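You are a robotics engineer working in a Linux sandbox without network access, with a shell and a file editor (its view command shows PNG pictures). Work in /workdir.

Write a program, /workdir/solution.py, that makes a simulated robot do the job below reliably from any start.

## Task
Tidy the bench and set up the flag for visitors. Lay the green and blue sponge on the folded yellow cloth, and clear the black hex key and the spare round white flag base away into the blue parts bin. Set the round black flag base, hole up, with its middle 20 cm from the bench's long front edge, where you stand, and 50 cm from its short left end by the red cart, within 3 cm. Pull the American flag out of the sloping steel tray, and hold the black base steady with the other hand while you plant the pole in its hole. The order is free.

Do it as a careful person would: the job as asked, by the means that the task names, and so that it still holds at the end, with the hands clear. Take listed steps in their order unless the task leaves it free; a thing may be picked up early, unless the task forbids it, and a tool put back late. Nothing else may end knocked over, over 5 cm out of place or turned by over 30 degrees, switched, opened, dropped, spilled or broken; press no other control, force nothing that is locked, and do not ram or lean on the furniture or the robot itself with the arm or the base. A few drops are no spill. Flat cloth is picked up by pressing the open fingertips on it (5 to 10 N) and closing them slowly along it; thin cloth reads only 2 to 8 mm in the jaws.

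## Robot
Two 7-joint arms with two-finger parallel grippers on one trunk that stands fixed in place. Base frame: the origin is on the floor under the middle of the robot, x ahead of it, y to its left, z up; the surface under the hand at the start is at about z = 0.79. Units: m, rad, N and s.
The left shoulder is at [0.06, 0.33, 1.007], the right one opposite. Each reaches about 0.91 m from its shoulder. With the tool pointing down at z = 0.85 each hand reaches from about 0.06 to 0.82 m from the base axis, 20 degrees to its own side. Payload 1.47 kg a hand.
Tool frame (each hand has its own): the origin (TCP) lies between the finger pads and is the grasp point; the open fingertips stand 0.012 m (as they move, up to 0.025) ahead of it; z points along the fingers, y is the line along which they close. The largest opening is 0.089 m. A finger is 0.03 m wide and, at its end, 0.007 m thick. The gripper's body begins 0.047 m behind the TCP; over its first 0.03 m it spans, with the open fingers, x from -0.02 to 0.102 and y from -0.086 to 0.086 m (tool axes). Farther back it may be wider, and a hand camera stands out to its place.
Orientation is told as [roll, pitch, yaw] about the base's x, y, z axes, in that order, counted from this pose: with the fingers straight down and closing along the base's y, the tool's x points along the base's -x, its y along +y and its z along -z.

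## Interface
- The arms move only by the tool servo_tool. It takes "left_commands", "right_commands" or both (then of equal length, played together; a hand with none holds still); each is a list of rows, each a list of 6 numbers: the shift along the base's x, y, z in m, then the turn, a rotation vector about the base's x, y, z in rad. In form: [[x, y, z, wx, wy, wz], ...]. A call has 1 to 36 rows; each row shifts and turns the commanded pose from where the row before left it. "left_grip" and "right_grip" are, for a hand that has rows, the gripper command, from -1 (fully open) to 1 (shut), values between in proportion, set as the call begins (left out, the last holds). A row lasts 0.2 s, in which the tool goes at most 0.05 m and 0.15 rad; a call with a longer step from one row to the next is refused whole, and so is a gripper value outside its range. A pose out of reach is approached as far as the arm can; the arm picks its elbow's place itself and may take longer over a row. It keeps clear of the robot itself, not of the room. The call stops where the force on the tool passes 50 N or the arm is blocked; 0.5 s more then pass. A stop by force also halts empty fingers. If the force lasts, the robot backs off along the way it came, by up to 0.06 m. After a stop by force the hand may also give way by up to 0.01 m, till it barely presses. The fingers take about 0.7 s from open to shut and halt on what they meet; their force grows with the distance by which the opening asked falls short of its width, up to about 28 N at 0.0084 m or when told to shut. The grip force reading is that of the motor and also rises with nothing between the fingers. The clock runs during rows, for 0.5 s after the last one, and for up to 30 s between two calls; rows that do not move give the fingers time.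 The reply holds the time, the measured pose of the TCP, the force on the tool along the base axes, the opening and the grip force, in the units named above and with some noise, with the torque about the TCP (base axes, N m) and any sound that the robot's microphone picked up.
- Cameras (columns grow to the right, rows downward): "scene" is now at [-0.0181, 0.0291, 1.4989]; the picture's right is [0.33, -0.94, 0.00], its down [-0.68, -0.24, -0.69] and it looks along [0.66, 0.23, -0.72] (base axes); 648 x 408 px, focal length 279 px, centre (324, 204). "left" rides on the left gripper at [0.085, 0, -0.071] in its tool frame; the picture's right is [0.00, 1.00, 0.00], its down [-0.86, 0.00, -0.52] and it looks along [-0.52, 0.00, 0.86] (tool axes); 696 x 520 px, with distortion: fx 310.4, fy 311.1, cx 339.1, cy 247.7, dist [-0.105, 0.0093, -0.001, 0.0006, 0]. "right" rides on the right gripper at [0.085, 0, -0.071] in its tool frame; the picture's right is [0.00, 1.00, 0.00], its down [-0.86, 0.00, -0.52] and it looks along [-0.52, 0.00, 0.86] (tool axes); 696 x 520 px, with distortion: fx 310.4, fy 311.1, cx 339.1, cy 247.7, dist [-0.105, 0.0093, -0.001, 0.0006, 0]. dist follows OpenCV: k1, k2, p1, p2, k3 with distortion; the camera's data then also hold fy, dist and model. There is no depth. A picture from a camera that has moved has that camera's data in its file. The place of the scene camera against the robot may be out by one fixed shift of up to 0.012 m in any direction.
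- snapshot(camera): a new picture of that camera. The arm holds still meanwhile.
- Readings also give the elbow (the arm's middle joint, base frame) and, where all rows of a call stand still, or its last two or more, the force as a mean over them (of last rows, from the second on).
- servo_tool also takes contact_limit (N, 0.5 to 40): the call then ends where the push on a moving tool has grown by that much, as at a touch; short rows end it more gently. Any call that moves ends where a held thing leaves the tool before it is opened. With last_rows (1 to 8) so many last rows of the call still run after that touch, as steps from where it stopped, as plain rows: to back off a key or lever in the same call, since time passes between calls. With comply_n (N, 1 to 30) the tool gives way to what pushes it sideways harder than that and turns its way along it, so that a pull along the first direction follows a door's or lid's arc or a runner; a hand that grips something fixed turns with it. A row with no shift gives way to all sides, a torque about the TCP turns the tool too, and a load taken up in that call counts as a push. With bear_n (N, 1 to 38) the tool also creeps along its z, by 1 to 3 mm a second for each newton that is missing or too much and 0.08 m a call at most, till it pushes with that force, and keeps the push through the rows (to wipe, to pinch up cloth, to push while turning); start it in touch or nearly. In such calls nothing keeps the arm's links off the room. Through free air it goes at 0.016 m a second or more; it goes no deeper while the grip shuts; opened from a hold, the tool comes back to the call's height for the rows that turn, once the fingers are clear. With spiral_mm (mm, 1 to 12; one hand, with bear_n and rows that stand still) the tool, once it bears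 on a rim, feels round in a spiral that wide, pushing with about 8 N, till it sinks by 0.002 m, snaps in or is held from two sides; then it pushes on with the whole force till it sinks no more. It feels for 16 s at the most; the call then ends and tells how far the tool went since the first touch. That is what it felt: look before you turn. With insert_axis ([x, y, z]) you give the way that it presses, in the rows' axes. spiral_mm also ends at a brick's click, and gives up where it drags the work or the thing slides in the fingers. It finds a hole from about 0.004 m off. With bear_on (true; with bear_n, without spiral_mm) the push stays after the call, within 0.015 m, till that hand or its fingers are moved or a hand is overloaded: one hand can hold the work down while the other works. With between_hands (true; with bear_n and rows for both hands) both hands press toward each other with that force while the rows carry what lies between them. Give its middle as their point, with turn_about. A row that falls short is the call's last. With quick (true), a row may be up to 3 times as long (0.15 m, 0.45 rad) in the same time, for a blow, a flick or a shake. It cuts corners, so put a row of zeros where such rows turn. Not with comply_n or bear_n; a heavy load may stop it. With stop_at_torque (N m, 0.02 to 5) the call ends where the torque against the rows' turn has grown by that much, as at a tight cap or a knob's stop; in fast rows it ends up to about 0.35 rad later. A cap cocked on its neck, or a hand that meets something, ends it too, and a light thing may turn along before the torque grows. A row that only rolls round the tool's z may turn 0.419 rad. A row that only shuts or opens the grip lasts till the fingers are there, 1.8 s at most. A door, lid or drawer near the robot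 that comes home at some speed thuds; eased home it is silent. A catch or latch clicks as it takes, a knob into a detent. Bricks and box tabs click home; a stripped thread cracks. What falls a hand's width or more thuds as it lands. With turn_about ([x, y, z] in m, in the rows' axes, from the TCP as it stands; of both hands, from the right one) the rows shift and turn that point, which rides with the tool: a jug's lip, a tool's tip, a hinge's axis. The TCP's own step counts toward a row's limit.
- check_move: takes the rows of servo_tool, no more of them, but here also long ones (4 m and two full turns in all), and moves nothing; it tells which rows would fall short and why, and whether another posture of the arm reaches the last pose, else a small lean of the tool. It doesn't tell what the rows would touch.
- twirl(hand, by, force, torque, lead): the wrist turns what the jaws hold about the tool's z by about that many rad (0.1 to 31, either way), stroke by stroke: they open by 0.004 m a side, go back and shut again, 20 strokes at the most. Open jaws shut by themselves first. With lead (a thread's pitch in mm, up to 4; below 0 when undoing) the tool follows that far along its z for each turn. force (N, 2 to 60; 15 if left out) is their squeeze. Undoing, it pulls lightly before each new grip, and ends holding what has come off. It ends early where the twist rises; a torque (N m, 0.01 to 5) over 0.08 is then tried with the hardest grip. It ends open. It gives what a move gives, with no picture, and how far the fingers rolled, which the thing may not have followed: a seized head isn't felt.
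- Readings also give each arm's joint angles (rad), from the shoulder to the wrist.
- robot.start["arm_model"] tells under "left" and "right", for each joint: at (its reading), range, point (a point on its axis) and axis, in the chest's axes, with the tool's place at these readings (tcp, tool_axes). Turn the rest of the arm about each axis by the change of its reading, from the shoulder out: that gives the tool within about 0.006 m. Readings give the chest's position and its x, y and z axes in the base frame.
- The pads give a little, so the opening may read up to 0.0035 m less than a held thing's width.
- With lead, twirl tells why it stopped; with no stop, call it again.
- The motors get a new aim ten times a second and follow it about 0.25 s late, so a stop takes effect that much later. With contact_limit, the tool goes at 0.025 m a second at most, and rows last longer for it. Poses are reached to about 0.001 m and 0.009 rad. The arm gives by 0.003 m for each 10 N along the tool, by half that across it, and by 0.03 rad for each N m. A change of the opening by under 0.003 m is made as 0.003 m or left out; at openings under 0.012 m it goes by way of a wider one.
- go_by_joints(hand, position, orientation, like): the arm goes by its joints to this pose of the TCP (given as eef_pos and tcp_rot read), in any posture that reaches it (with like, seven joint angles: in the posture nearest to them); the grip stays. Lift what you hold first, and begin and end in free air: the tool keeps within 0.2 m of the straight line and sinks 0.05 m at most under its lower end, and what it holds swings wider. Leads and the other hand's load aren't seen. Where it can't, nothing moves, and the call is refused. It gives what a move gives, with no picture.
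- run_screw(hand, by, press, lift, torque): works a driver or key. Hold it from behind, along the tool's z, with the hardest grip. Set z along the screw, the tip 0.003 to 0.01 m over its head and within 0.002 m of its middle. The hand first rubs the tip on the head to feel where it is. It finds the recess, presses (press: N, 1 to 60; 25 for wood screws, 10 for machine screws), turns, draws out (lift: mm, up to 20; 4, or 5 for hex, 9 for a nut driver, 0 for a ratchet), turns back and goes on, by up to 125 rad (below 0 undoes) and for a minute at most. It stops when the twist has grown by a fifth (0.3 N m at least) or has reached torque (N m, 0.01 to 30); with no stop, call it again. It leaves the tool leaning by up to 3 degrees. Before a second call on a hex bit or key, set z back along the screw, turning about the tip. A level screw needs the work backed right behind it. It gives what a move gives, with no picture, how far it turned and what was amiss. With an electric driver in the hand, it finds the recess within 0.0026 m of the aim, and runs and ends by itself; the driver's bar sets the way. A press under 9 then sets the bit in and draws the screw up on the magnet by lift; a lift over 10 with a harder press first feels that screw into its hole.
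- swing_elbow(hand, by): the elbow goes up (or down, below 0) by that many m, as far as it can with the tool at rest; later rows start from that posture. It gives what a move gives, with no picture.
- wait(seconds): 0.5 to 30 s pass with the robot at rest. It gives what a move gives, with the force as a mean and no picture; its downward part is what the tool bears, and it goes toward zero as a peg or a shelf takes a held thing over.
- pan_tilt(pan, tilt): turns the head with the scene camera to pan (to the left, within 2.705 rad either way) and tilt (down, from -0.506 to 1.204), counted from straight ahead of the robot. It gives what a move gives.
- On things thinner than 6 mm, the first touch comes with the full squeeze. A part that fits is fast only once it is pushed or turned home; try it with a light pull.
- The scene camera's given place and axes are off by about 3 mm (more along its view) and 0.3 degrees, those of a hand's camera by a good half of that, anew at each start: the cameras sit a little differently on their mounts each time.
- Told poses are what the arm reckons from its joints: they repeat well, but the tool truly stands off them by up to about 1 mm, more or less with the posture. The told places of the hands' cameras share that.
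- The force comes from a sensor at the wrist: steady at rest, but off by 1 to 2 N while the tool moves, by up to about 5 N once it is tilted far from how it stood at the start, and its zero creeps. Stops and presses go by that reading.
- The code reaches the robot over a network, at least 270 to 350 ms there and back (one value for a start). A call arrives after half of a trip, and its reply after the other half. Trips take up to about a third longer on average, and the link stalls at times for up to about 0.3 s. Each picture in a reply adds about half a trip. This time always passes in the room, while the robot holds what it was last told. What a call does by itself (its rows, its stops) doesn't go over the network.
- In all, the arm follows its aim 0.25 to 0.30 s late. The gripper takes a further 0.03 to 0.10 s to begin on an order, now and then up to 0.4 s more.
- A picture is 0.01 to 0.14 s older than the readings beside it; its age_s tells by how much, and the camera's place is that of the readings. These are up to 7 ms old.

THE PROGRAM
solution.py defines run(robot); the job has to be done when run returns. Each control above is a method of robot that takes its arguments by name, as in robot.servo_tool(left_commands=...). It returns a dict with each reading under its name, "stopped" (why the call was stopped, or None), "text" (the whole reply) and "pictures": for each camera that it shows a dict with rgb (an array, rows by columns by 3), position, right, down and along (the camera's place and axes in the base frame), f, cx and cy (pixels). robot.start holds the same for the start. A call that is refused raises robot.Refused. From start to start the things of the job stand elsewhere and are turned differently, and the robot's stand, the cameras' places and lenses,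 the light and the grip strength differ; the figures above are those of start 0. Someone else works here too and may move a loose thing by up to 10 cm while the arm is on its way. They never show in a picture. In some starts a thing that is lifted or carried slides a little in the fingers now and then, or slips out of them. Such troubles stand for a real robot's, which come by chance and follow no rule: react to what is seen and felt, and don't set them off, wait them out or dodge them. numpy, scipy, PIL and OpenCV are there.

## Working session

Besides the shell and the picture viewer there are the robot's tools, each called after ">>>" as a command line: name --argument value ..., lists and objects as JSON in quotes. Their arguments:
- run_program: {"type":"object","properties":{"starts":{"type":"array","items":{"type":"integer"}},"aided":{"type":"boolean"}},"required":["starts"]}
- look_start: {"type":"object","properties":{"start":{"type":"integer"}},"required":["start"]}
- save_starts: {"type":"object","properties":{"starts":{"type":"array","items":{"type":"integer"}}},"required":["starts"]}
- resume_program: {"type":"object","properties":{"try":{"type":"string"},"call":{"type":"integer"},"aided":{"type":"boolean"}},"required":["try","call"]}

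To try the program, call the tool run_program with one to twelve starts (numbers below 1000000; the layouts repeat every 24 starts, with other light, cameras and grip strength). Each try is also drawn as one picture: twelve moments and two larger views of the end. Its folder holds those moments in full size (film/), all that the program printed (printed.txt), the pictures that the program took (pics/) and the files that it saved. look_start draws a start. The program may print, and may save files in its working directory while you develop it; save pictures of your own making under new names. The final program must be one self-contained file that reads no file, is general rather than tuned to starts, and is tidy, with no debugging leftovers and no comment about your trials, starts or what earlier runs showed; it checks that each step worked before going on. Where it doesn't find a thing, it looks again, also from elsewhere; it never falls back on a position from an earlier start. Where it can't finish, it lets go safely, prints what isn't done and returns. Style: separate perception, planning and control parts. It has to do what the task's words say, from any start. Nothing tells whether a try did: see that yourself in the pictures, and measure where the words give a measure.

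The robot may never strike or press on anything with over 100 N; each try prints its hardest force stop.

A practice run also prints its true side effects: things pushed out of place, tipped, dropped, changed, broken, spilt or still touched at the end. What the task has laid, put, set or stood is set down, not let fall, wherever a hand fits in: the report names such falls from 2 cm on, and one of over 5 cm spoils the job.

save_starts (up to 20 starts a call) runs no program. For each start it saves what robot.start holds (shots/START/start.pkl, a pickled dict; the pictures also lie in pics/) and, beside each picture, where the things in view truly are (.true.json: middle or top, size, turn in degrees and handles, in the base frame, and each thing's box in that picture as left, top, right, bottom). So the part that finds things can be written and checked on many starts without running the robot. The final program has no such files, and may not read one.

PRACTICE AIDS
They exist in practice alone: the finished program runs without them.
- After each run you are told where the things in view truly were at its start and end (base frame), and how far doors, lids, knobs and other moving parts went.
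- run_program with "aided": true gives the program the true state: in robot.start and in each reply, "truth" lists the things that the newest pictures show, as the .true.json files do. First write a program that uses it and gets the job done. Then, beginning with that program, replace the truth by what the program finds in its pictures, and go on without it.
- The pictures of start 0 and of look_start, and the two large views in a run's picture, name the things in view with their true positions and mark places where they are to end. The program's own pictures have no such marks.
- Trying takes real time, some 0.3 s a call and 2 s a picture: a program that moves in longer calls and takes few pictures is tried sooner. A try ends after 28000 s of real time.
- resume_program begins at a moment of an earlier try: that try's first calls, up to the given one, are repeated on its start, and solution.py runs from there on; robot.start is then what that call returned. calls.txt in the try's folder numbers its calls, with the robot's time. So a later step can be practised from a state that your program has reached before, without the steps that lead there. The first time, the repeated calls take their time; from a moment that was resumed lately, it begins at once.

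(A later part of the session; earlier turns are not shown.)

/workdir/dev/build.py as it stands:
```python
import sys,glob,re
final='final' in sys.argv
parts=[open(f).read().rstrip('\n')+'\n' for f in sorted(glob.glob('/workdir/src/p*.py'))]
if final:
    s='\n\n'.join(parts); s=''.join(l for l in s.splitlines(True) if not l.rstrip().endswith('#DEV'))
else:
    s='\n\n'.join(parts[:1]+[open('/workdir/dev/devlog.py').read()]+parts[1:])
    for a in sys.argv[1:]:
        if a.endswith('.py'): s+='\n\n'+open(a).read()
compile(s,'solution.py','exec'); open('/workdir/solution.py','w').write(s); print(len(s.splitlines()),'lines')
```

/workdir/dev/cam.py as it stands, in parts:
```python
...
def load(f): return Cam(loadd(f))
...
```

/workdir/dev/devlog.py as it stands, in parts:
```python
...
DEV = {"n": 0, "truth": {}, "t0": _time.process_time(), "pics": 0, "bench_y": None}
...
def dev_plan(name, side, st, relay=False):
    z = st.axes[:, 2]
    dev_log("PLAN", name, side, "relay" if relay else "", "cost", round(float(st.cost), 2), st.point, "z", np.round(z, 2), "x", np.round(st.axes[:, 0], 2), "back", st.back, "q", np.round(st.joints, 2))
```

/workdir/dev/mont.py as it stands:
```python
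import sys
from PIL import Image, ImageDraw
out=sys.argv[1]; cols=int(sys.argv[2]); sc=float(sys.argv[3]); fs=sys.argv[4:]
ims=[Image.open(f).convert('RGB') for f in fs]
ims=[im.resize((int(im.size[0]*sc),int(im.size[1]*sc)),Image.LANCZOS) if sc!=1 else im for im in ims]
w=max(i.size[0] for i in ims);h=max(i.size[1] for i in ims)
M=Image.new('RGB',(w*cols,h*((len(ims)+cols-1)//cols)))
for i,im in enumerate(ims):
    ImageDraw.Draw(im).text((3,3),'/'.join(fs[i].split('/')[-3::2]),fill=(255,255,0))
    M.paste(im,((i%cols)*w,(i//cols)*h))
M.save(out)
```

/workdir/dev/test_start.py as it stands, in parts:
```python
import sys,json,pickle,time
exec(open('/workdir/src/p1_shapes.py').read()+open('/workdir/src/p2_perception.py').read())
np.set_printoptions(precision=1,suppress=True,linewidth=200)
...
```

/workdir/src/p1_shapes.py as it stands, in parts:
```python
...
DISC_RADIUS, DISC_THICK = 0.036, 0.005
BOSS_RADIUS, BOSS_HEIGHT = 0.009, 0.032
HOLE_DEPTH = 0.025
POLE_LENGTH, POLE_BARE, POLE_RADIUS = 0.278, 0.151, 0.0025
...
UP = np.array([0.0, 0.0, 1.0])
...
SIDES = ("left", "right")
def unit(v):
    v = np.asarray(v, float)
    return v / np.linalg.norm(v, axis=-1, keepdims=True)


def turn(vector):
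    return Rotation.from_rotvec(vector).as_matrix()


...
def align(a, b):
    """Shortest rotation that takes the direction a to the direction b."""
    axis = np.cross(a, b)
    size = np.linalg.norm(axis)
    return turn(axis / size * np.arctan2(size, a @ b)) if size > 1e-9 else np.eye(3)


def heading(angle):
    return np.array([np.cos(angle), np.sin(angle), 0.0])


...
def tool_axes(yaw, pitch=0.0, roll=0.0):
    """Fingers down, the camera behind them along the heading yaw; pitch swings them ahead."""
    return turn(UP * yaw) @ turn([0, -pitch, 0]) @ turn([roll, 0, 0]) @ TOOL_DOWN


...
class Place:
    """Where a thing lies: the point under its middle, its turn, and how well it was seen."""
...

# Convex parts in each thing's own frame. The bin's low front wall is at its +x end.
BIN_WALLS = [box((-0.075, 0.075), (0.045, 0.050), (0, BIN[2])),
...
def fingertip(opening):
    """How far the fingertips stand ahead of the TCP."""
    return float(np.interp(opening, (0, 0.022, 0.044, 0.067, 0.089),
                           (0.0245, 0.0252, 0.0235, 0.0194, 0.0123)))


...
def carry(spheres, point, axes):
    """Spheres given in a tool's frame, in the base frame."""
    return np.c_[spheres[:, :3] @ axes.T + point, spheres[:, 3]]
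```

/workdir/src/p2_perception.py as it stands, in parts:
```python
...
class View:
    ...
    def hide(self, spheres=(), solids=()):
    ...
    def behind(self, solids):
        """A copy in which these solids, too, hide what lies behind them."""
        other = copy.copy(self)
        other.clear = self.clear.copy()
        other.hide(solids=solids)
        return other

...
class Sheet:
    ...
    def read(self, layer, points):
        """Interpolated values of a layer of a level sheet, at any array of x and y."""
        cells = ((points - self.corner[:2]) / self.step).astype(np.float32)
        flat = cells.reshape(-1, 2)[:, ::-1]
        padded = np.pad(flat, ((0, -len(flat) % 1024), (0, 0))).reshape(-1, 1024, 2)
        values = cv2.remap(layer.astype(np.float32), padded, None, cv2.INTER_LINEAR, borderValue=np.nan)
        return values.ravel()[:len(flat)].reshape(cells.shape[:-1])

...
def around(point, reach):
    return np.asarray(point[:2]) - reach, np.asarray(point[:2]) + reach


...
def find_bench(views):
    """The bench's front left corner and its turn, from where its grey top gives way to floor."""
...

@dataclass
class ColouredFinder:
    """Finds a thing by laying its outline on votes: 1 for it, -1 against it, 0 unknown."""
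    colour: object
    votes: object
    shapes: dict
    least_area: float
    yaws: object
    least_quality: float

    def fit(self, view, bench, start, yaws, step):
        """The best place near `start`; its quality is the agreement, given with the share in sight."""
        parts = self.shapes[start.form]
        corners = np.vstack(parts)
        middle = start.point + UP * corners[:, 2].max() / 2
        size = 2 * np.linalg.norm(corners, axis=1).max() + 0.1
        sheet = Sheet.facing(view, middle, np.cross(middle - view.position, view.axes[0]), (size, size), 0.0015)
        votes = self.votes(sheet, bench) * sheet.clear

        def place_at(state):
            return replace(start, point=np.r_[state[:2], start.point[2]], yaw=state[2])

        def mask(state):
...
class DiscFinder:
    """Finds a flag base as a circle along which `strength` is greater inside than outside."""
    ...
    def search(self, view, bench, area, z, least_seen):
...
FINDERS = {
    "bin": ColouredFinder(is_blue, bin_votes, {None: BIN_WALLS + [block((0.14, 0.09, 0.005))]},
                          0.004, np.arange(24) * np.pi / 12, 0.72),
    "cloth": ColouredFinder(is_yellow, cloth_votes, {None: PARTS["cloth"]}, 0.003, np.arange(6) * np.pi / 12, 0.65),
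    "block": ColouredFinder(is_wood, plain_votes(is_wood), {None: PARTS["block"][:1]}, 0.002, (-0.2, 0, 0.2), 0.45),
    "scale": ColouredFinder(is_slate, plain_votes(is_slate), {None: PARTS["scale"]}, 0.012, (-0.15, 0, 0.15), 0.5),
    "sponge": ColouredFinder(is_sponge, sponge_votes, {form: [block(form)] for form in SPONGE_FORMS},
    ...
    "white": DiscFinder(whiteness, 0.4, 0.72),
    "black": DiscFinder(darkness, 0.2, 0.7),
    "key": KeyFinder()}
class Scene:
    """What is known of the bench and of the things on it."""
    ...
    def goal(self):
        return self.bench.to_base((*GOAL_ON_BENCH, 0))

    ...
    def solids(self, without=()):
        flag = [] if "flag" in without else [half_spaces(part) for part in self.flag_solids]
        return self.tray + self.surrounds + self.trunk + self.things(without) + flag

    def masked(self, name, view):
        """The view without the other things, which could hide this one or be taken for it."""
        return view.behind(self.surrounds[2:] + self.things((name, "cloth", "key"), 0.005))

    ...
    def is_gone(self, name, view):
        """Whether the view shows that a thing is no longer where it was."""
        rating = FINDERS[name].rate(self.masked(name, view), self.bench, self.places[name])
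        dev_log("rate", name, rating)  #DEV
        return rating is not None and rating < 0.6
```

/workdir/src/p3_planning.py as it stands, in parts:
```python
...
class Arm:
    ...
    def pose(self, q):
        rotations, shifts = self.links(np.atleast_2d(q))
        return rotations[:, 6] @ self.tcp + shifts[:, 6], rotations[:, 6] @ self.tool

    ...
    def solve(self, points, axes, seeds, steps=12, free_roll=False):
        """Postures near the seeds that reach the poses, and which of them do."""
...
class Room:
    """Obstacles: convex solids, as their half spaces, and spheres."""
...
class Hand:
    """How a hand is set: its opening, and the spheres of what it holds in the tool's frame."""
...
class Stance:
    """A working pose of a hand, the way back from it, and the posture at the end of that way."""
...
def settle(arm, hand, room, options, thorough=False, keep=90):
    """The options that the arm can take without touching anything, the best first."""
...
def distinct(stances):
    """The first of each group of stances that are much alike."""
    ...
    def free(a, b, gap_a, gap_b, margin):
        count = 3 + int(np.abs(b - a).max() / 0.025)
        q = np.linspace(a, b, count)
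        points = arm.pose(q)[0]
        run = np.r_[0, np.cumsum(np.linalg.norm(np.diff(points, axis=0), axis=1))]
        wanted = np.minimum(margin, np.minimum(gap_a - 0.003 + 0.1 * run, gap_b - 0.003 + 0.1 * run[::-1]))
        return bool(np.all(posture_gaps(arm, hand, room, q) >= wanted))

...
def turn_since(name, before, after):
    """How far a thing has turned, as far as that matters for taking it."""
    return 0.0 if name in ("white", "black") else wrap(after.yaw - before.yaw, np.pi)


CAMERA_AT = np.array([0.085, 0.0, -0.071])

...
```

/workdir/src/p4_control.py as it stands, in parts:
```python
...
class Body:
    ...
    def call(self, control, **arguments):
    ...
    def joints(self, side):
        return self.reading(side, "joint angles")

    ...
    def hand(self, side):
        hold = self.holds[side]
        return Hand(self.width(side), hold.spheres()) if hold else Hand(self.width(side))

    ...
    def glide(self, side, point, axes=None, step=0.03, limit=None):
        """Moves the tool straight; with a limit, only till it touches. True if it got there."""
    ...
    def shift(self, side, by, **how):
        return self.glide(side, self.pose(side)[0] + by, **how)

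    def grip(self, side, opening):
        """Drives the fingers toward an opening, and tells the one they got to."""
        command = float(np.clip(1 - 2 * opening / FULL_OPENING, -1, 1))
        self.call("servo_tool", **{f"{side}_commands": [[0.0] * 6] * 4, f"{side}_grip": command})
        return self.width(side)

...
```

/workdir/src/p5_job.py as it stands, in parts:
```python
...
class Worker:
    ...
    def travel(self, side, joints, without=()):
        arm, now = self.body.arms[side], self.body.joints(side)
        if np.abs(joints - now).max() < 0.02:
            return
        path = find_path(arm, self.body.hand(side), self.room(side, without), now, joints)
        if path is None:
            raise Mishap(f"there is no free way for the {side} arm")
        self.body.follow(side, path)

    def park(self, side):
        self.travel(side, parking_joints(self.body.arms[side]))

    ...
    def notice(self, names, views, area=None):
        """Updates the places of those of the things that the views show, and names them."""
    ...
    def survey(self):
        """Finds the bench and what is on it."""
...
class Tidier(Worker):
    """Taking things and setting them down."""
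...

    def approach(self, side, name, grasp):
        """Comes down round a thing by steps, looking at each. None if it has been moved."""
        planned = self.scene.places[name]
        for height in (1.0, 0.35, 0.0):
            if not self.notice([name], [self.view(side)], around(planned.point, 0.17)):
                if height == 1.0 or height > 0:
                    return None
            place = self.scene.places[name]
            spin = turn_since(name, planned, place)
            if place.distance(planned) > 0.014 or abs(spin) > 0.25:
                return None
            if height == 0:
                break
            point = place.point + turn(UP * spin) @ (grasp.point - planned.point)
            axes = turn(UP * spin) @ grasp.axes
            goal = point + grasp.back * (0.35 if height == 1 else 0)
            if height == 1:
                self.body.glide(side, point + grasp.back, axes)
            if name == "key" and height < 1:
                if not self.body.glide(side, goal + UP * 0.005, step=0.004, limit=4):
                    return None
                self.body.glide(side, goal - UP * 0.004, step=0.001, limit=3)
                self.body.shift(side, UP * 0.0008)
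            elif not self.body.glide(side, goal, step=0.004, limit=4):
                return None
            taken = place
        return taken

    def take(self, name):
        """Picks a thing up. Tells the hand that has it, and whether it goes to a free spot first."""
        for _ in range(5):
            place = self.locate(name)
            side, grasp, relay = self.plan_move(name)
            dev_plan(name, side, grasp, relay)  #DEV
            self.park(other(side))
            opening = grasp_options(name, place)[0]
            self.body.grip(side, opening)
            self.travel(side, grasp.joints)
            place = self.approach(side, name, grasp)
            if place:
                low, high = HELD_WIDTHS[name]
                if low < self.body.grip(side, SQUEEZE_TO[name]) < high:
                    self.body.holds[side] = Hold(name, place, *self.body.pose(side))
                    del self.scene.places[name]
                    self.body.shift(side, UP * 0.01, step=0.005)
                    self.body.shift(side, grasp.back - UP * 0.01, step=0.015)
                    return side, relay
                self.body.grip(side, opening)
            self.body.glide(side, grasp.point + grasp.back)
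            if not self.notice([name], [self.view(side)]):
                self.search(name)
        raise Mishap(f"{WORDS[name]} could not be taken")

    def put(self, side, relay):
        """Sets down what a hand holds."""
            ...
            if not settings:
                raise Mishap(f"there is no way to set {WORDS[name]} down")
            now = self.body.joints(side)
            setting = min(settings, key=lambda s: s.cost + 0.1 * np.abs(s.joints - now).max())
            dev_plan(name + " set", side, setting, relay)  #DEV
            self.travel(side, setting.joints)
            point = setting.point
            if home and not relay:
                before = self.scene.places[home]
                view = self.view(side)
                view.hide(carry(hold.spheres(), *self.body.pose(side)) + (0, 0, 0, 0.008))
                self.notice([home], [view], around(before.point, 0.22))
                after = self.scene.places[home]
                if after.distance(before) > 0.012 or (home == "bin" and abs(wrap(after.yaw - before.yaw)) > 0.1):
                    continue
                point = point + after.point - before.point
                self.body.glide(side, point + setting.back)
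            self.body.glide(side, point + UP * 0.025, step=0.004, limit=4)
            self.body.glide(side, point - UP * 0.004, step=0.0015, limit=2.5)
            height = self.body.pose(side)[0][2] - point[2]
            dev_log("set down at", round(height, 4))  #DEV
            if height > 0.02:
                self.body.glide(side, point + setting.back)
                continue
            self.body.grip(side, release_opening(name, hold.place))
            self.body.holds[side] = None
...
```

```bash
cd /workdir; python3 - <<'EOF'
p='src/p1_shapes.py'; s=open(p).read()
s=s.replace('''# Convex parts in each''','''@dataclass
class Pole:
    """The flag's pole: its bare end, and the direction from there to the flag."""
    tip: np.ndarray
    axis: np.ndarray

    def at(self, distance):
        return self.tip + np.multiply.outer(distance, self.axis)

    def out_of(self, point, axes):
        """The pole, given in a tool's frame, in the base frame."""
        return Pole(axes @ self.tip + point, axes @ self.axis)

    def into(self, point, axes):
        return Pole((self.tip - point) @ axes, self.axis @ axes)

    def spheres(self):
        along = np.linspace(0.004, POLE_LENGTH, 24)
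        return np.c_[self.at(along), np.where(along > POLE_BARE, 0.012, 0.004)]


# Convex parts in each''')
open(p,'w').write(s)

p='src/p2_perception.py'; s=open(p).read()
s=s.replace('''PARTS["scale"]}, 0.012, (-0.15, 0, 0.15), 0.5)''','''PARTS["scale"]}, 0.012, (-0.15, 0, 0.15), 0.68)''')
s=s.replace("view.behind(self.surrounds[2:] + ","view.behind(self.surrounds + ")
open(p,'w').write(s)

p='src/p3_planning.py'; s=open(p).read()
s=s.replace('''CAMERA_AT = ''','''POLE_OPENING, BASE_OPENING = 0.034, 0.086


def pole_options(pole):
    """Stances that take the bare pole at a slant, the camera below the hand."""
    options = []
    for bearing, slant, (distance, cost) in itertools.product(np.radians(np.arange(-75, 46, 15)), (48, 56),
                                                              ((0.10, 0.0), (0.112, 0.3))):
        axes = align(UP, pole.axis) @ tool_axes(bearing, np.radians(slant))
        options.append(Stance(pole.at(distance) - 0.008 * axes[:, 2], axes, -0.07 * unit(axes[:, 2] * (1, 1, 0.5)),
                              cost + 0.6 * abs(bearing + 0.15) + 0.02 * (slant - 48)))
    return options


def steadying_options(place):
    """Stances that hold a base by its rim from the side, leaving the hole free."""
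    options = []
    for bearing, slant in itertools.product(np.radians(np.arange(20, 171, 10)), (45, 50)):
        axes = tool_axes(bearing, np.radians(slant))
        corner = axes @ (0.015, 0, fingertip(2 * DISC_RADIUS))
        point = place.point - corner - 0.001 * heading(bearing)
        options += [Stance(point, axes, back, extra + 0.02 * (slant - 45), bearing)
                    for back, extra in ((UP * 0.08 - 0.05 * heading(bearing), 0.0), (UP * 0.1, 0.3))]
    return options


def planting_options(held, axes, place, opposite):
    """Stances with the held pole upright on the floor of the base's hole, well apart from the other hand."""
    upright = align(axes @ held.axis, UP) @ axes
    upright = turn(-UP * np.arctan2(upright[1, 2], upright[0, 2])) @ upright
    options = []
    for apart in np.radians(np.arange(70, 151, 10)):
        turned = turn(UP * (opposite - apart)) @ upright
        point = place.point + UP * (BOSS_HEIGHT - HOLE_DEPTH) - turned @ held.tip
        options.append(Stance(point, turned, UP * 0.06, 1.5 * abs(apart - np.radians(105))))
    return options


CAMERA_AT = ''')
open(p,'w').write(s)
EOF
cat > dev/exp2.py <<'EOF'
def arm_spheres_at(body, side, joints, opening):
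    arm = body.arms[side]; palm, ends = Hand(opening).spheres(*arm.pose(joints))
    return np.vstack([arm.spheres(joints)[0], palm[0], ends[0]])
def run(robot):
    job = Tidier(robot); job.survey(); b = job.body; sc = job.scene
    side, relay = job.take("black"); job.put(side, relay); job.notice(["black"], [job.view(side)], around(sc.goal(), 0.1))
    job.park("right")
    T = DEV["truth"]["flag"]; axis = np.array([0.006, np.sin(np.radians(15)), np.cos(np.radians(15))]); pole = Pole(np.array(T["centre"]) - axis * 0.139, axis)
    b.grip("left", POLE_OPENING)
    for bearing in (-0.7, 0.35):
        axes = tool_axes(bearing, 0.95); point = pole.at(0.09) - axes @ (CAMERA_AT + unit((-0.36, 0, 0.93)) * 0.27)
        st = settle(b.arms["left"], Hand(POLE_OPENING), job.room("left"), [Stance(point, axes, np.zeros(3))])
        job.travel("left", st[0].joints); job.view("left")
    g = settle(b.arms["left"], Hand(POLE_OPENING), job.room("left", ("flag",)), pole_options(pole))[0]; dev_plan("pole", "left", g)
    job.travel("left", g.joints, ("flag",)); job.view("left")
    b.glide("left", g.point, step=0.004, limit=3); job.view("left")
    b.grip("left", 0.0); held = pole.into(*b.pose("left")); job.view("left")
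    for k in range(4): b.shift("left", pole.axis * (0.01 if k < 3 else 0.04), step=0.003)
    b.holds["left"] = held; job.view("left"); print(DEV["truth"]["flag"])
    b.shift("left", np.array([-0.08, 0, 0])); sc.flag_solids = []
    place = sc.places["black"]; best = []
    for st in distinct(settle(b.arms["right"], Hand(BASE_OPENING), job.room("right", ("black",), True), steadying_options(place), True)):
        room = Room(sc.solids(("black",)), arm_spheres_at(b, "right", st.working_joints, 0.072))
        pl = settle(b.arms["left"], b.hand("left"), room, planting_options(held, b.pose("left")[1], place, st.target))
        print(round(np.degrees(st.target)), round(st.cost, 2), pl and round(pl[0].cost, 2))
        if pl: best.append((st.cost + pl[0].cost, st, pl[0]))
    _, st, pl = min(best, key=lambda x: x[0]); dev_plan("steady", "right", st); dev_plan("plant", "left", pl)
    b.grip("right", BASE_OPENING); job.travel("right", st.joints); job.notice(["black"], [job.view("right")], around(place.point, 0.1))
    d = sc.places["black"].point - place.point
    b.glide("right", st.point + d + UP * 0.004, step=0.004, limit=4); job.view("right")
    b.grip("right", 0.078); b.shift("right", -UP * 0.012, step=0.001, limit=3); b.grip("right", 0.063); job.view("right")
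    job.travel("left", pl.joints); job.view("left"); job.view("right"); job.view("scene")
    b.shift("left", -UP * 0.025, step=0.003, limit=2); job.view("left"); job.view("right"); print(DEV["truth"]["flag"], DEV["truth"]["hole"])
    b.shift("left", -UP * 0.02, step=0.001, limit=2); job.view("left"); job.view("right"); print(DEV["truth"]["flag"], DEV["truth"]["hole"])
EOF
python3 - <<'EOF'
p='/workdir/src/p5_job.py'; s=open(p).read()
a=s.index('    def approach('); b=s.index('    def take(')
s=s[:a]+'''    def approach(self, side, name, grasp):
        """Comes down round a thing, looking before and after. False if it isn't where it was."""
        planned, view = self.scene.places[name], self.view(side)
        self.notice([name], [view], around(planned.point, 0.03 if name in ("key", "white", "black") else 0.09))
        place = self.scene.places[name]
        spin = turn(UP * turn_since(name, planned, place))
        if place.distance(planned) > 0.014 or spin[0, 0] < 0.97 or self.scene.is_gone(name, view):
            return False
        point, axes = place.point + spin @ (grasp.point - planned.point), spin @ grasp.axes
        self.body.glide(side, point + grasp.back, axes)
        if not self.body.glide(side, point + UP * 0.005 * (name == "key"), step=0.004, limit=4):
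            return False
        if self.scene.is_gone(name, self.view(side)):
            return False
        if name == "key":
            self.body.glide(side, point - UP * 0.005, step=0.001, limit=3)
            self.body.shift(side, -UP * 0.0012)
        return True

'''+s[b:]
s=s.replace('''            place = self.approach(side, name, grasp)
            if place:
''','''            if self.approach(side, name, grasp):
                place = self.scene.places[name]
''')
s=s.replace('''        if np.abs(joints - now).max() < 0.02:
            return
''','''        points, axes = arm.pose(np.array([now, joints]))
        if (np.abs(joints - now).max() < 0.2 and np.linalg.norm(points[0] - points[1]) < 0.002
                and np.abs(axes[0] - axes[1]).max() < 0.01):
            return
''')
a=s.index('                before = self.scene.places[home]'); b=s.index('            self.body.glide(side, point + UP * 0.025')
s=s[:a]+'''                view = self.view(side)
                view.hide(carry(hold.spheres(), *self.body.pose(side)) + (0, 0, 0, 0.008))
                if self.scene.is_gone(home, view):
                    self.search(home)
                    continue
'''+s[b:]
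open(p,'w').write(s)
EOF
python3 dev/build.py dev/exp2.py
```

```text
1593 lines
```

>>> run_program --starts '[0]' --aided true

```text
start 0: the program crashed; ended at 112 s after 46 calls; force stops 0; side effects: flag is still touched; flag cloth is still touched; picture: runs/006_start0/film.png
truly, at the start (base frame, m): sponge middle [0.713, 0.174, 0.806]; folded cleaning cloth middle [0.478, 0.298, 0.8], turned -106.0 degrees; flag desk stand middle [0.668, 0.011, 0.806], turned 26.0 degrees; demo bench top [0.69, -0.16, 0.79], turned -90.0 degrees; small american flag middle [0.778, 0.282, 1.081], turned 124.0 degrees; black stand's hole top [0.668, 0.011, 0.797], turned 26.0 degrees; flag desk stand middle [0.651, 0.325, 0.806], turned -115.0 degrees; parts bin middle [0.361, 0.103, 0.822], turned -3.0 degrees; hex key middle [0.622, 0.125, 0.792], turned 82.0 degrees
truly, at the end (base frame, m): sponge middle [0.713, 0.174, 0.806]; folded cleaning cloth middle [0.478, 0.298, 0.8], turned -106.0 degrees; flag desk stand middle [0.511, 0.034, 0.806], turned 64.0 degrees; demo bench top [0.69, -0.16, 0.79], turned -90.0 degrees; small american flag middle [0.698, 0.301, 1.149], turned 124.0 degrees; black stand's hole top [0.511, 0.034, 0.797], turned 64.0 degrees; flag desk stand middle [0.651, 0.325, 0.806], turned -115.0 degrees; parts bin middle [0.361, 0.103, 0.822], turned -3.0 degrees; hex key middle [0.622, 0.125, 0.792], turned 82.0 degrees; flag cloth middle [0.718, 0.361, 1.173], its own corners [[0.696, 0.307, 1.16], [0.729, 0.4, 1.093], [0.8, 0.363, 1.155], [0.696, 0.334, 1.257]], 36% lying open; locating pin middle [0.844, 0.354, 0.968], turned -90.0 degrees; locating pin middle [0.877, 0.418, 0.951], turned -90.0 degrees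; locating pin middle [0.877, 0.434, 0.947], turned -90.0 degrees; locating pin middle [0.877, 0.45, 0.943], turned -90.0 degrees; locating pin middle [0.877, 0.466, 0.939], turned -90.0 degrees; locating pin middle [0.877, 0.482, 0.934], turned -90.0 degrees
truly, parts that move: kitchen scale tare button slides from 0 (shut) to 2 (open) mm: -0 at the start, -0 to -0 on the way, -0 at the end
 0.8312] w 0.0395 gf 0.1 F [-0.6  0.5  0.1] t 70.1 cpu 11  
[ 25]    servo l  p [0.5088 0.0312 0.8612] w 0.0395 gf 0.1 F [-0.3  0.2 -0.1] t 71.7 cpu 11  
[ 26]    servo l  p [0.509  0.0311 0.9513] w 0.0395 gf 0.1 F [-0.2  0.5 -0.2] t 73.4 cpu 11  
[ 27]    snap left
[ 28]    snap left
[ 28] seen black [0.5116 0.0311 0.79  ] yaw 0 q 0.81 None err [ 0.6 -2.9] tyaw 64.0 tilt 0
[ 29]    servo l {'left_grip': 0.24} p [0.5091 0.0309 0.9518] w 0.0335 gf 0.1 F [-0.2  0.3 -0.3] t 76.4 cpu 11  
[ 30]    go_by l  p [0.6596 0.3692 1.1285] w 0.0335 gf 0.0 F [0.8 0.1 0.6] t 80.6 cpu 11  
[ 31]    snap left
[ 32]    go_by l  p [0.6267 0.316  1.0758] w 0.0335 gf 0.0 F [-0.3  0.4  0.5] t 84.3 cpu 11  
[ 33]    go_by l  p [0.6328 0.2161 1.1286] w 0.0335 gf 0.0 F [-0.4 -0.3  0.8] t 87.3 cpu 11  
[ 34]    snap left
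[ 34] PLAN pole left  cost 0.2 [0.7721 0.2748 1.0481] z [ 0.71 -0.36 -0.6 ] x [-0.65 -0.02 -0.76] back [-0.0585  0.0295  0.0246] q [-0.29  0.14  0.3   1.91  0.98  0.41  2.2 ]
[ 35]    go_by l  p [0.7132 0.3043 1.0731] w 0.0335 gf 0.1 F [0.4 0.  0.5] t 93.5 cpu 12  
[ 36]    snap left
[ 37]    servo l {'contact_limit': 3} p [0.7731 0.2755 1.0478] w 0.0335 gf 0.0 F [ 0.2 -0.4  0.3] t 98.5 cpu 12  
[ 38]    snap left
[ 39]    servo l {'left_grip': 1.0} p [0.773  0.2755 1.0476] w 0.0047 gf 25.6 F [ 0.7 -0.2  0.5] t 101.1 cpu 12  
[ 40]    snap left
[ 41]    servo l  p [0.7734 0.2779 1.0578] w 0.0047 gf 25.5 F [ 0.4 -0.1  0.3] t 103.2 cpu 12  
[ 42]    servo l  p [0.7726 0.2803 1.0667] w 0.0047 gf 26.0 F [ 0.3 -0.2  0.5] t 104.9 cpu 12  
[ 43]    servo l  p [0.7727 0.2825 1.077 ] w 0.0047 gf 26.2 F [ 0.2 -0.4  0.5] t 106.5 cpu 12  
[ 44]    servo l  p [0.7731 0.2925 1.1157] w 0.0047 gf 26.2 F [ 0.1 -0.4  0.3] t 110.2 cpu 12  
[ 45]    snap left
{'name': 'small american flag', 'centre': [0.778, 0.3, 1.149], 'size': [0.008, 0.008, 0.278], 'yaw': 124.0, 'tilt': 15, 'foot_top_z': [1.013, 1.284]}
[ 46]    servo l  p [0.6924 0.2932 1.1158] w 0.0047 gf 25.2 F [ 0.2 -0.1  0.7] t 112.3 cpu 12  
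Traceback (most recent call last):
  File "solution.py", line 1586, in run
    _, st, pl = min(best, key=lambda x: x[0]); dev_plan("steady", "right", st); dev_plan("plant", "left", pl)
                ~~~^^^^^^^^^^^^^^^^^^^^^^^^^^
ValueError: min() iterable argument is empty
```

```bash
cd /workdir; sed -n 10,42p runs/006_start0/printed.txt | cut -c1-170; cd runs/006_start0/pics; python3 /workdir/dev/mont.py /tmp/a.png 3 0.8 $(ls *left.png | tail -n +2 | sed -n '1p;2p;4p;5p;6p;7p;8p;9p;10p')
```

```text
[  1]    go_by l  p [0.3301 0.5698 1.1567] w 0.0889 gf 0.0 F [ 0.   0.2 -0.2] t 9.3 cpu 6  
[  2]    go_by r  p [ 0.3297 -0.5705  1.1571] w 0.0889 gf 0.0 F [ 0.1 -0.4  0.2] t 13.0 cpu 6  
[  2] PLAN black left  cost 0.3 [0.665  0.0097 0.8296] z [-0.05 -0.2  -0.98] x [ 0.25  0.94 -0.21] back [0.   0.   0.11] q [0.4  0.81 0.03 0.97 0.19 1.34 1.69]
[  3]    servo l {'left_grip': -0.12} p [0.3303 0.5696 1.1568] w 0.0499 gf 0.0 F [-0.2  0.2 -0.1] t 16.6 cpu 7  
[  4]    go_by l  p [0.5765 0.0556 1.1001] w 0.0499 gf 0.0 F [ 0.   0.3 -0.2] t 20.1 cpu 8  
[  5]    go_by l  p [0.6646 0.0099 0.9387] w 0.0499 gf 0.1 F [ 0.   0.2 -0.2] t 21.7 cpu 8  
[  6]    snap left
[  6] seen black [0.6677 0.0125 0.79  ] yaw 0 q 0.79 None err [-0.3  1.5] tyaw 26.0 tilt 0
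[  6] rate black 0.7957893013954163
[  7]    servo l  p [0.6676 0.012  0.9411] w 0.0499 gf 0.0 F [ 0.3  0.2 -0.2] t 23.4 cpu 8  
[  8]    servo l {'contact_limit': 4} p [0.6676 0.0116 0.8282] w 0.0499 gf 0.1 F [-0.5  0.5  0. ] t 29.9 cpu 8  
[  9]    snap left
[  9] rate black 0.5757857612941576
[ 10]    servo l  p [0.6654 0.0097 0.9395] w 0.0499 gf 0.0 F [ 0.1  1.  -0.9] t 32.2 cpu 8  
[ 11]    snap left
[ 11] seen black [0.6677 0.013  0.79  ] yaw 0 q 0.87 None err [-0.3  2. ] tyaw 26.0 tilt 0
[ 11] PLAN black left  cost 0.3 [0.6681 0.0134 0.8296] z [ 0.15  0.15 -0.98] x [-0.69 -0.69 -0.21] back [0.   0.   0.11] q [ 0.56  0.79 -0.03  1.   -0.19  1.31 -1.77]
[ 12]    servo l {'left_grip': -0.12} p [0.6655 0.0097 0.94  ] w 0.0499 gf 0.0 F [ 0.3  0.3 -0.2] t 36.3 cpu 10  
[ 13]    go_by l  p [0.6681 0.0136 0.9392] w 0.0499 gf 0.1 F [0.1 0.  0.2] t 41.4 cpu 10  
[ 14]    snap left
[ 14] seen black [0.6677 0.0085 0.79  ] yaw 0 q 0.89 None err [-0.3 -2.5] tyaw 26.0 tilt 0
[ 14] rate black 0.8865323066711426
[ 15]    servo l  p [0.6677 0.0084 0.9396] w 0.0499 gf 0.0 F [-0.2  0.4  0. ] t 43.1 cpu 10  
[ 16]    servo l {'contact_limit': 4} p [0.6684 0.0087 0.8307] w 0.0499 gf 0.0 F [-0.6  0.2 -0.2] t 49.5 cpu 10  
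[ 17]    snap left
[ 17] rate black 0.923910935719808
[ 18]    servo l {'left_grip': 1.0} p [0.668  0.0082 0.8315] w 0.0177 gf 27.5 F [-0.2  0.7  2.1] t 52.2 cpu 11  
[ 19]    servo l  p [0.6679 0.0092 0.8409] w 0.0177 gf 28.0 F [-0.3  0.1 -0.7] t 53.6 cpu 11  
[ 20]    servo l  p [0.668  0.009  0.9407] w 0.0177 gf 27.7 F [-0.3  0.  -1.2] t 55.8 cpu 11  
[ 20] PLAN black set left  cost 0.13 [0.509  0.0312 0.8315] z [ 0.09  0.19 -0.98] x [-0.41 -0.89 -0.21] back [0.   0.   0.12] q [ 0.16  0.33  0.59  1.72 -0.41  1.23 -1.13
[ 21]    go_by l  p [0.5084 0.0311 0.9514] w 0.0177 gf 27.7 F [-0.4  0.  -0.8] t 58.2 cpu 11  
[ 22]    servo l {'contact_limit': 4} p [0.5087 0.0308 0.8554] w 0.0177 gf 28.2 F [-0.4  0.4 -0.7] t 63.8 cpu 11  
[ 23]    servo l {'contact_limit': 2.5} p [0.5094 0.031  0.8312] w 0.0177 gf 27.8 F [-0.6  0.4  0.2] t 68.3 cpu 11 STOP stopped in row 18 (left hand): the force on the to
```

View /tmp/a.png

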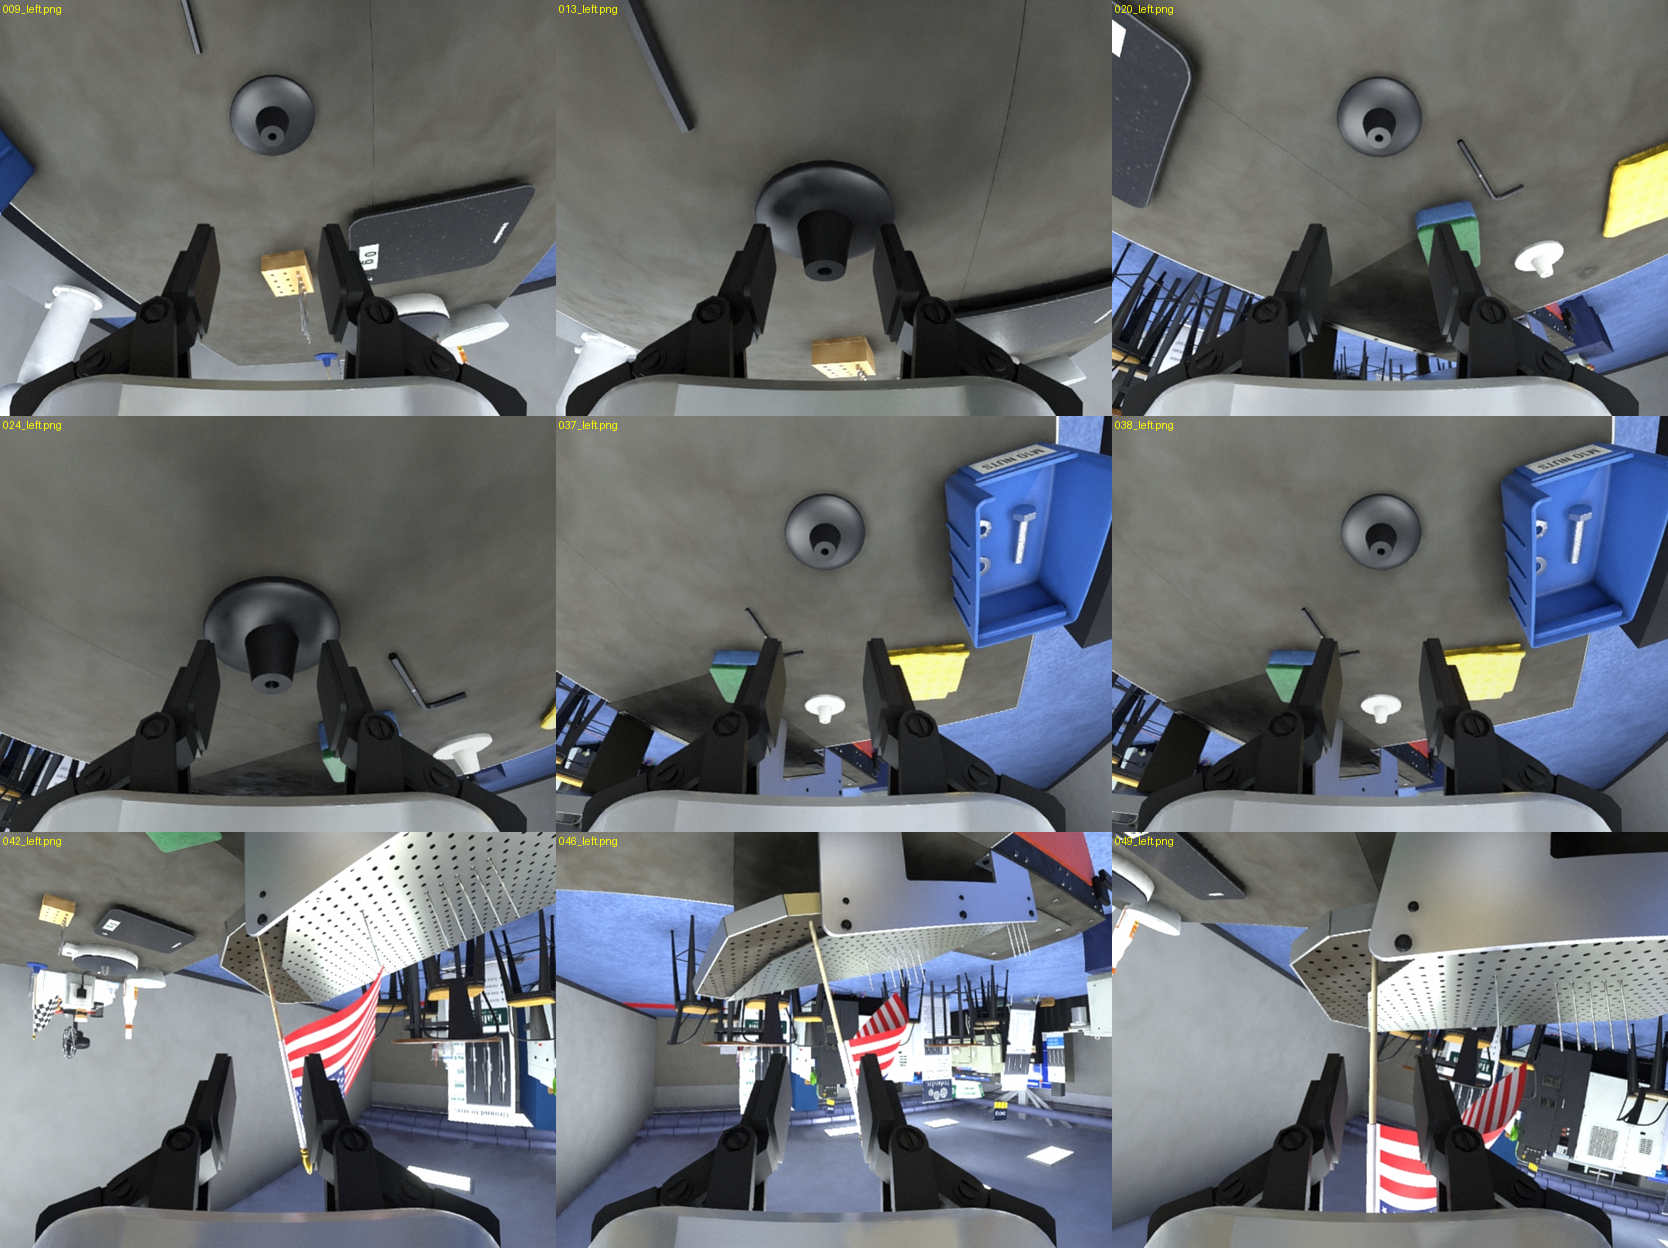

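```bash
cd /workdir; python3 - <<'EOF'
p='src/p3_planning.py'; s=open(p).read()
a=s.index('def steadying_options'); b=s.index('def planting_options')
s=s[:a]+'''def steadying_options(place):
    """Stances that hold a base's boss from the side with the fingertips, leaving the hole free."""
    options = []
    for bearing in np.radians(np.arange(20, 171, 10)):
        point = place.point + UP * 0.041 - 0.0145 * heading(bearing)
        options += [Stance(point, tool_axes(bearing, np.radians(47)), back, extra, bearing)
                    for back, extra in ((UP * 0.08 - 0.05 * heading(bearing), 0.0), (UP * 0.1, 0.3))]
    return options


'''+s[b:]
s=s.replace("POLE_OPENING, BASE_OPENING = 0.034, 0.086","POLE_OPENING, BASE_OPENING = 0.034, 0.046")
s=s.replace("np.arange(70, 151, 10)","np.arange(100, 181, 10)").replace("1.5 * abs(apart - np.radians(105))","1.5 * abs(apart - np.radians(125))")
s=s.replace("pole.at(distance) - 0.008 * axes[:, 2]","pole.at(distance) - 0.011 * axes[:, 2]")
open(p,'w').write(s)
p='dev/exp2.py'; s=open(p).read()
s=s.replace("st.working_joints, 0.072","st.working_joints, 0.018")
s=s.replace('''st.point + d + UP * 0.004, step=0.004, limit=4); job.view("right")
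    b.grip("right", 0.078); b.shift("right", -UP * 0.012, step=0.001, limit=3); b.grip("right", 0.063); job.view("right")''','''st.point + d, step=0.004, limit=4); job.view("right")
    b.grip("right", 0.0); job.view("right")''')
s=s.replace('''b.shift("left", np.array([-0.08, 0, 0])); sc.flag_solids = []''','''b.shift("left", np.array([-0.08, 0, 0])); sc.flag_solids = []; job.view("left")''')
open(p,'w').write(s)
p='src/p2_perception.py'; s=open(p).read()
s=s.replace('DiscFinder(darkness, 0.2, 0.7)','DiscFinder(darkness, 0.14, 0.72)')
open(p,'w').write(s)
EOF
python3 dev/build.py dev/exp2.py
```

```text
1591 lines
```

>>> run_program --starts '[0]' --aided true

```text
start 0: the program crashed; ended at 108 s after 48 calls; force stops 0; side effects: stand black is still touched; flag is still touched; flag cloth is still touched; picture: runs/007_start0/film.png
truly, at the start (base frame, m): sponge middle [0.713, 0.174, 0.806]; folded cleaning cloth middle [0.478, 0.298, 0.8], turned -106.0 degrees; flag desk stand middle [0.668, 0.011, 0.806], turned 26.0 degrees; demo bench top [0.69, -0.16, 0.79], turned -90.0 degrees; small american flag middle [0.778, 0.282, 1.081], turned 124.0 degrees; black stand's hole top [0.668, 0.011, 0.797], turned 26.0 degrees; flag desk stand middle [0.651, 0.325, 0.806], turned -115.0 degrees; parts bin middle [0.361, 0.103, 0.822], turned -3.0 degrees; hex key middle [0.622, 0.125, 0.792], turned 82.0 degrees
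truly, at the end (base frame, m): sponge middle [0.713, 0.174, 0.806]; folded cleaning cloth middle [0.478, 0.298, 0.8], turned -106.0 degrees; flag desk stand middle [0.509, 0.031, 0.806], turned -15.0 degrees; demo bench top [0.69, -0.16, 0.79], turned -90.0 degrees; small american flag middle [0.699, 0.299, 1.149], turned 124.0 degrees; black stand's hole top [0.509, 0.031, 0.797], turned -15.0 degrees; flag desk stand middle [0.651, 0.325, 0.806], turned -115.0 degrees; parts bin middle [0.361, 0.103, 0.822], turned -3.0 degrees; hex key middle [0.622, 0.125, 0.792], turned 82.0 degrees; flag cloth middle [0.72, 0.36, 1.173], its own corners [[0.697, 0.306, 1.16], [0.731, 0.4, 1.094], [0.802, 0.362, 1.155], [0.698, 0.332, 1.257]], 37% lying open; nut middle [0.382, 0.082, 0.798], turned 87.0 degrees; washer middle [0.384, 0.127, 0.795], turned 87.0 degrees; bolt middle [0.346, 0.104, 0.803], turned 87.0 degrees; locating pin middle [0.844, 0.354, 0.968], turned -90.0 degrees; pin block middle [0.63, -0.224, 0.803], turned -90.0 degrees; locating pin middle [0.877, 0.418, 0.951], turned -90.0 degrees
truly, parts that move: kitchen scale tare button slides from 0 (shut) to 2 (open) mm: -0 at the start, -0 to -0 on the way, -0 at the end

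120 0.81 2.13
110 0.82 2.13
100 0.83 2.39
90 0.84 2.47
80 0.85 2.21
70 0.87 2.12
60 0.9 2.11
150 1.1 2.57
50 1.56 2.1
160 2.33 2.84
[ 39] PLAN steady right  cost 0.81 [0.5158 0.0183 0.831 ] z [-0.37  0.63 -0.68] x [ 0.34 -0.59 -0.73] back [ 0.025  -0.0433  0.08  ] q [0.24 0.53 0.04 1.63 0.8  1.33 0.99]
[ 39] PLAN plant left  cost 2.13 [0.501  0.0332 0.9044] z [ 0.73 -0.13 -0.67] x [-0.66  0.12 -0.74] back [0.   0.   0.06] q [ 0.51 -0.08  0.09  2.37 -1.39  0.31 -1.47]
[ 40]    servo r {'right_grip': -0.03} p [ 0.3296 -0.5702  1.1565] w 0.046 gf 0.0 F [ 0.4  0.  -0.2] t 94.5 cpu 9  
[ 41]    go_by r  p [ 0.5407 -0.025   0.9809] w 0.046 gf 0.1 F [ 0.7 -0.2 -0.6] t 96.9 cpu 9  
[ 42]    go_by r  p [ 0.5406 -0.0251  0.9103] w 0.046 gf 0.0 F [ 0.7 -0.3 -0.8] t 98.0 cpu 9  
[ 43]    snap right
[ 43] seen black [0.5088 0.0314 0.79  ] yaw 0 q 0.99 None err [0.8 1.4] tyaw -15.0 tilt 0
[ 44]    servo r {'contact_limit': 4} p [0.5163 0.0185 0.8314] w 0.046 gf 0.0 F [ 0.9 -0.3 -1. ] t 104.3 cpu 10  
[ 45]    snap right
[ 46]    servo r {'right_grip': 1.0} p [0.5166 0.0182 0.8318] w 0.0216 gf 28.0 F [ 0.8 -0.3 -0.1] t 106.9 cpu 10  
[ 47]    snap right
Traceback (most recent call last):
  File "solution.py", line 1225, in call
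    reply = getattr(self.robot, control)(**arguments)
Refused: it found no way there; nothing moved

The above exception was the direct cause of the following exception:

Traceback (most recent call last):
  File "solution.py", line 1589, in run
    job.travel("left", pl.joints); job.view("left"); job.view("right"); job.view("scene")
    ~~~~~~~~~~^^^^^^^^^^^^^^^^^^^
  File "solution.py", line 1349, in travel
    self.body.follow(side, path)
    ~~~~~~~~~~~~~~~~^^^^^^^^^^^^
  File "solution.py", line 1297, in follow
    reply = self.call("go_by_joints", hand=side, position=points[0].tolist(),
  File "solution.py", line 1227, in call
    raise Mishap(f"a move was refused ({refusal})") from refusal
<run_path>.Mishap: a move was refused (it found no way there; nothing moved)
```

```bash
cd /workdir; cat >> dev/devlog.py <<'EOF'
def dev_resume(robot, cls, start_no):
    """A job object for a resumed try: the arm model and the scene come from the saved start."""
    class Fake:
        Refused = robot.Refused
        start = _pickle.load(open(f"/workdir/shots/{start_no}/start.pkl", "rb"))
    job = cls(Fake()); pictures = [Fake.start["pictures"][s] for s in SIDES]
    job.scene = Scene(find_bench([job.view(s, p) for s, p in zip(SIDES, pictures)]))
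    job.notice(FINDERS, [job.view(s, p) for s, p in zip(SIDES, pictures)])
    job.body.robot = robot; job.body.call("wait", seconds=0.5)
    return job
EOF
cat > dev/exp3.py <<'EOF'
def run(robot):
    job = dev_resume(robot, Tidier, 0); b = job.body; sc = job.scene; sc.flag_solids = []
    sc.places["black"] = place = Place(np.array([0.5088, 0.0314, 0.79]))
    axis = np.array([0.006, np.sin(np.radians(15)), np.cos(np.radians(15))]); pole = Pole(np.array([0.699, 0.299, 1.149]) - axis * 0.139, axis)
    held = b.holds["left"] = pole.into(*b.pose("left")); print(held)
    pl = settle(b.arms["left"], b.hand("left"), job.room("left", ("black",)), planting_options(held, b.pose("left")[1], place, np.radians(120)))[0]; dev_plan("plant", "left", pl)
    away = unit(-pl.axes[:, 2] * (1, 1, 0))
    for extra in (0.0, 0.02, 0.04, 0.06, 0.09, 0.12):
        q, good = b.arms["left"].solve((pl.point + pl.back + (away + UP * 0.3) * extra)[None], pl.axes[None], pl.joints[None], 20)
        try:
            job.travel("left", q[0]); print("ok at", extra); break
        except Mishap as m: print(extra, m)
    job.view("left"); job.view("right")
    d = pl.point + pl.back - b.pose("left")[0]
    print(robot.check_move(left_commands=[list(d / 4) + [0, 0, 0]] * 4 + [[0, 0, -0.015, 0, 0, 0]] * 4)["text"])
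    b.glide("left", pl.point + pl.back, step=0.004, limit=3); job.view("left"); job.view("right"); job.view("scene")
    b.shift("left", -UP * 0.025, step=0.003, limit=2); job.view("left"); job.view("right"); print(DEV["truth"]["flag"], DEV["truth"]["hole"])
    b.shift("left", -UP * 0.02, step=0.001, limit=2); job.view("left"); job.view("right"); print(DEV["truth"]["flag"], DEV["truth"]["hole"])
EOF
python3 dev/build.py dev/exp3.py; tail -3 runs/007_start0/calls.txt
```

```text
1585 lines
45 104.6 s snapshot
46 106.9 s servo_tool
47 107.2 s snapshot
```

>>> resume_program --try "007_start0" --call 47 --aided true

```text
start 0: the program crashed; ended at 114 s after 1 calls; force stops 0; side effects: stand black is still touched; flag is still touched; flag cloth is still touched; picture: runs/008_start0/film.png
truly, at the start (base frame, m): sponge middle [0.713, 0.174, 0.806]; folded cleaning cloth middle [0.478, 0.298, 0.8], turned -106.0 degrees; flag desk stand middle [0.668, 0.011, 0.806], turned 26.0 degrees; demo bench top [0.69, -0.16, 0.79], turned -90.0 degrees; small american flag middle [0.778, 0.282, 1.081], turned 124.0 degrees; black stand's hole top [0.668, 0.011, 0.797], turned 26.0 degrees; flag desk stand middle [0.651, 0.325, 0.806], turned -115.0 degrees; parts bin middle [0.361, 0.103, 0.822], turned -3.0 degrees; hex key middle [0.622, 0.125, 0.792], turned 82.0 degrees
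truly, at the end (base frame, m): sponge middle [0.713, 0.174, 0.806]; folded cleaning cloth middle [0.478, 0.298, 0.8], turned -106.0 degrees; flag desk stand middle [0.509, 0.031, 0.806], turned -15.0 degrees; demo bench top [0.69, -0.16, 0.79], turned -90.0 degrees; small american flag middle [0.699, 0.299, 1.149], turned 124.0 degrees; black stand's hole top [0.509, 0.031, 0.797], turned -15.0 degrees; flag desk stand middle [0.651, 0.325, 0.806], turned -115.0 degrees; parts bin middle [0.361, 0.103, 0.822], turned -3.0 degrees; hex key middle [0.622, 0.125, 0.792], turned 82.0 degrees; flag cloth middle [0.72, 0.36, 1.173], its own corners [[0.697, 0.306, 1.16], [0.731, 0.4, 1.094], [0.802, 0.362, 1.155], [0.698, 0.332, 1.257]], 37% lying open; nut middle [0.382, 0.082, 0.798], turned 87.0 degrees; washer middle [0.384, 0.127, 0.795], turned 87.0 degrees; bolt middle [0.346, 0.104, 0.803], turned 87.0 degrees; locating pin middle [0.844, 0.354, 0.968], turned -90.0 degrees; locating pin middle [0.648, -0.197, 0.845], turned -90.0 degrees; locating pin middle [0.648, -0.215, 0.845], turned -90.0 degrees
truly, parts that move: kitchen scale tare button slides from 0 (shut) to 2 (open) mm: -0 at the start, -0 to -0 on the way, -0 at the end
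[  0] seen bin [0.3605 0.1019 0.79  ] yaw 267 q 0.94 None 
[  0] seen cloth [0.4794 0.2963 0.79  ] yaw -16 q 0.87 None 
[  0] seen block [ 0.6278 -0.224   0.79  ] yaw -3 q 0.68 None 
[  0] seen scale [ 0.821  -0.2057  0.79  ] yaw 0 q 0.91 None 
[  0] seen sponge [0.7129 0.1717 0.79  ] yaw 62 q 0.96 (0.089, 0.06, 0.032) 
[  0] seen white [0.6504 0.323  0.79  ] yaw 0 q 1.00 None 
[  0] seen black [0.6659 0.0105 0.79  ] yaw 0 q 1.00 None 
[  0] seen key [0.6344 0.121  0.79  ] yaw 83 q 1.00 1 
[  1]    wait r {'seconds': 0.5} p [0.5167 0.0181 0.8318] w 0.0216 gf 27.6 F [ 0.8 -0.2  0. ] t 113.7 cpu 5  
Pole(tip=array([ 0.0745, -0.0005,  0.0774]), axis=array([-0.7439,  0.0006, -0.6683]))
Traceback (most recent call last):
  File "solution.py", line 1573, in run
    pl = settle(b.arms["left"], b.hand("left"), job.room("left", ("black",)), planting_options(held, b.pose("left")[1], place, np.radians(120)))[0]; dev_plan("plant", "left", pl)
         ~~~~~~~~~~~~~~~~~~~~~~~~~~~~~~~~~~~~~~~~~~~~~~~~~~~~~~~~~~~~~~~~~~~~~~~~~~~~~~~~~~~~~~~~~~~~~~~~~~~~~~~~~~~~~~~~~~~~~~~~~~~~~~~~~~~~~~~^^^
IndexError: list index out of range
```

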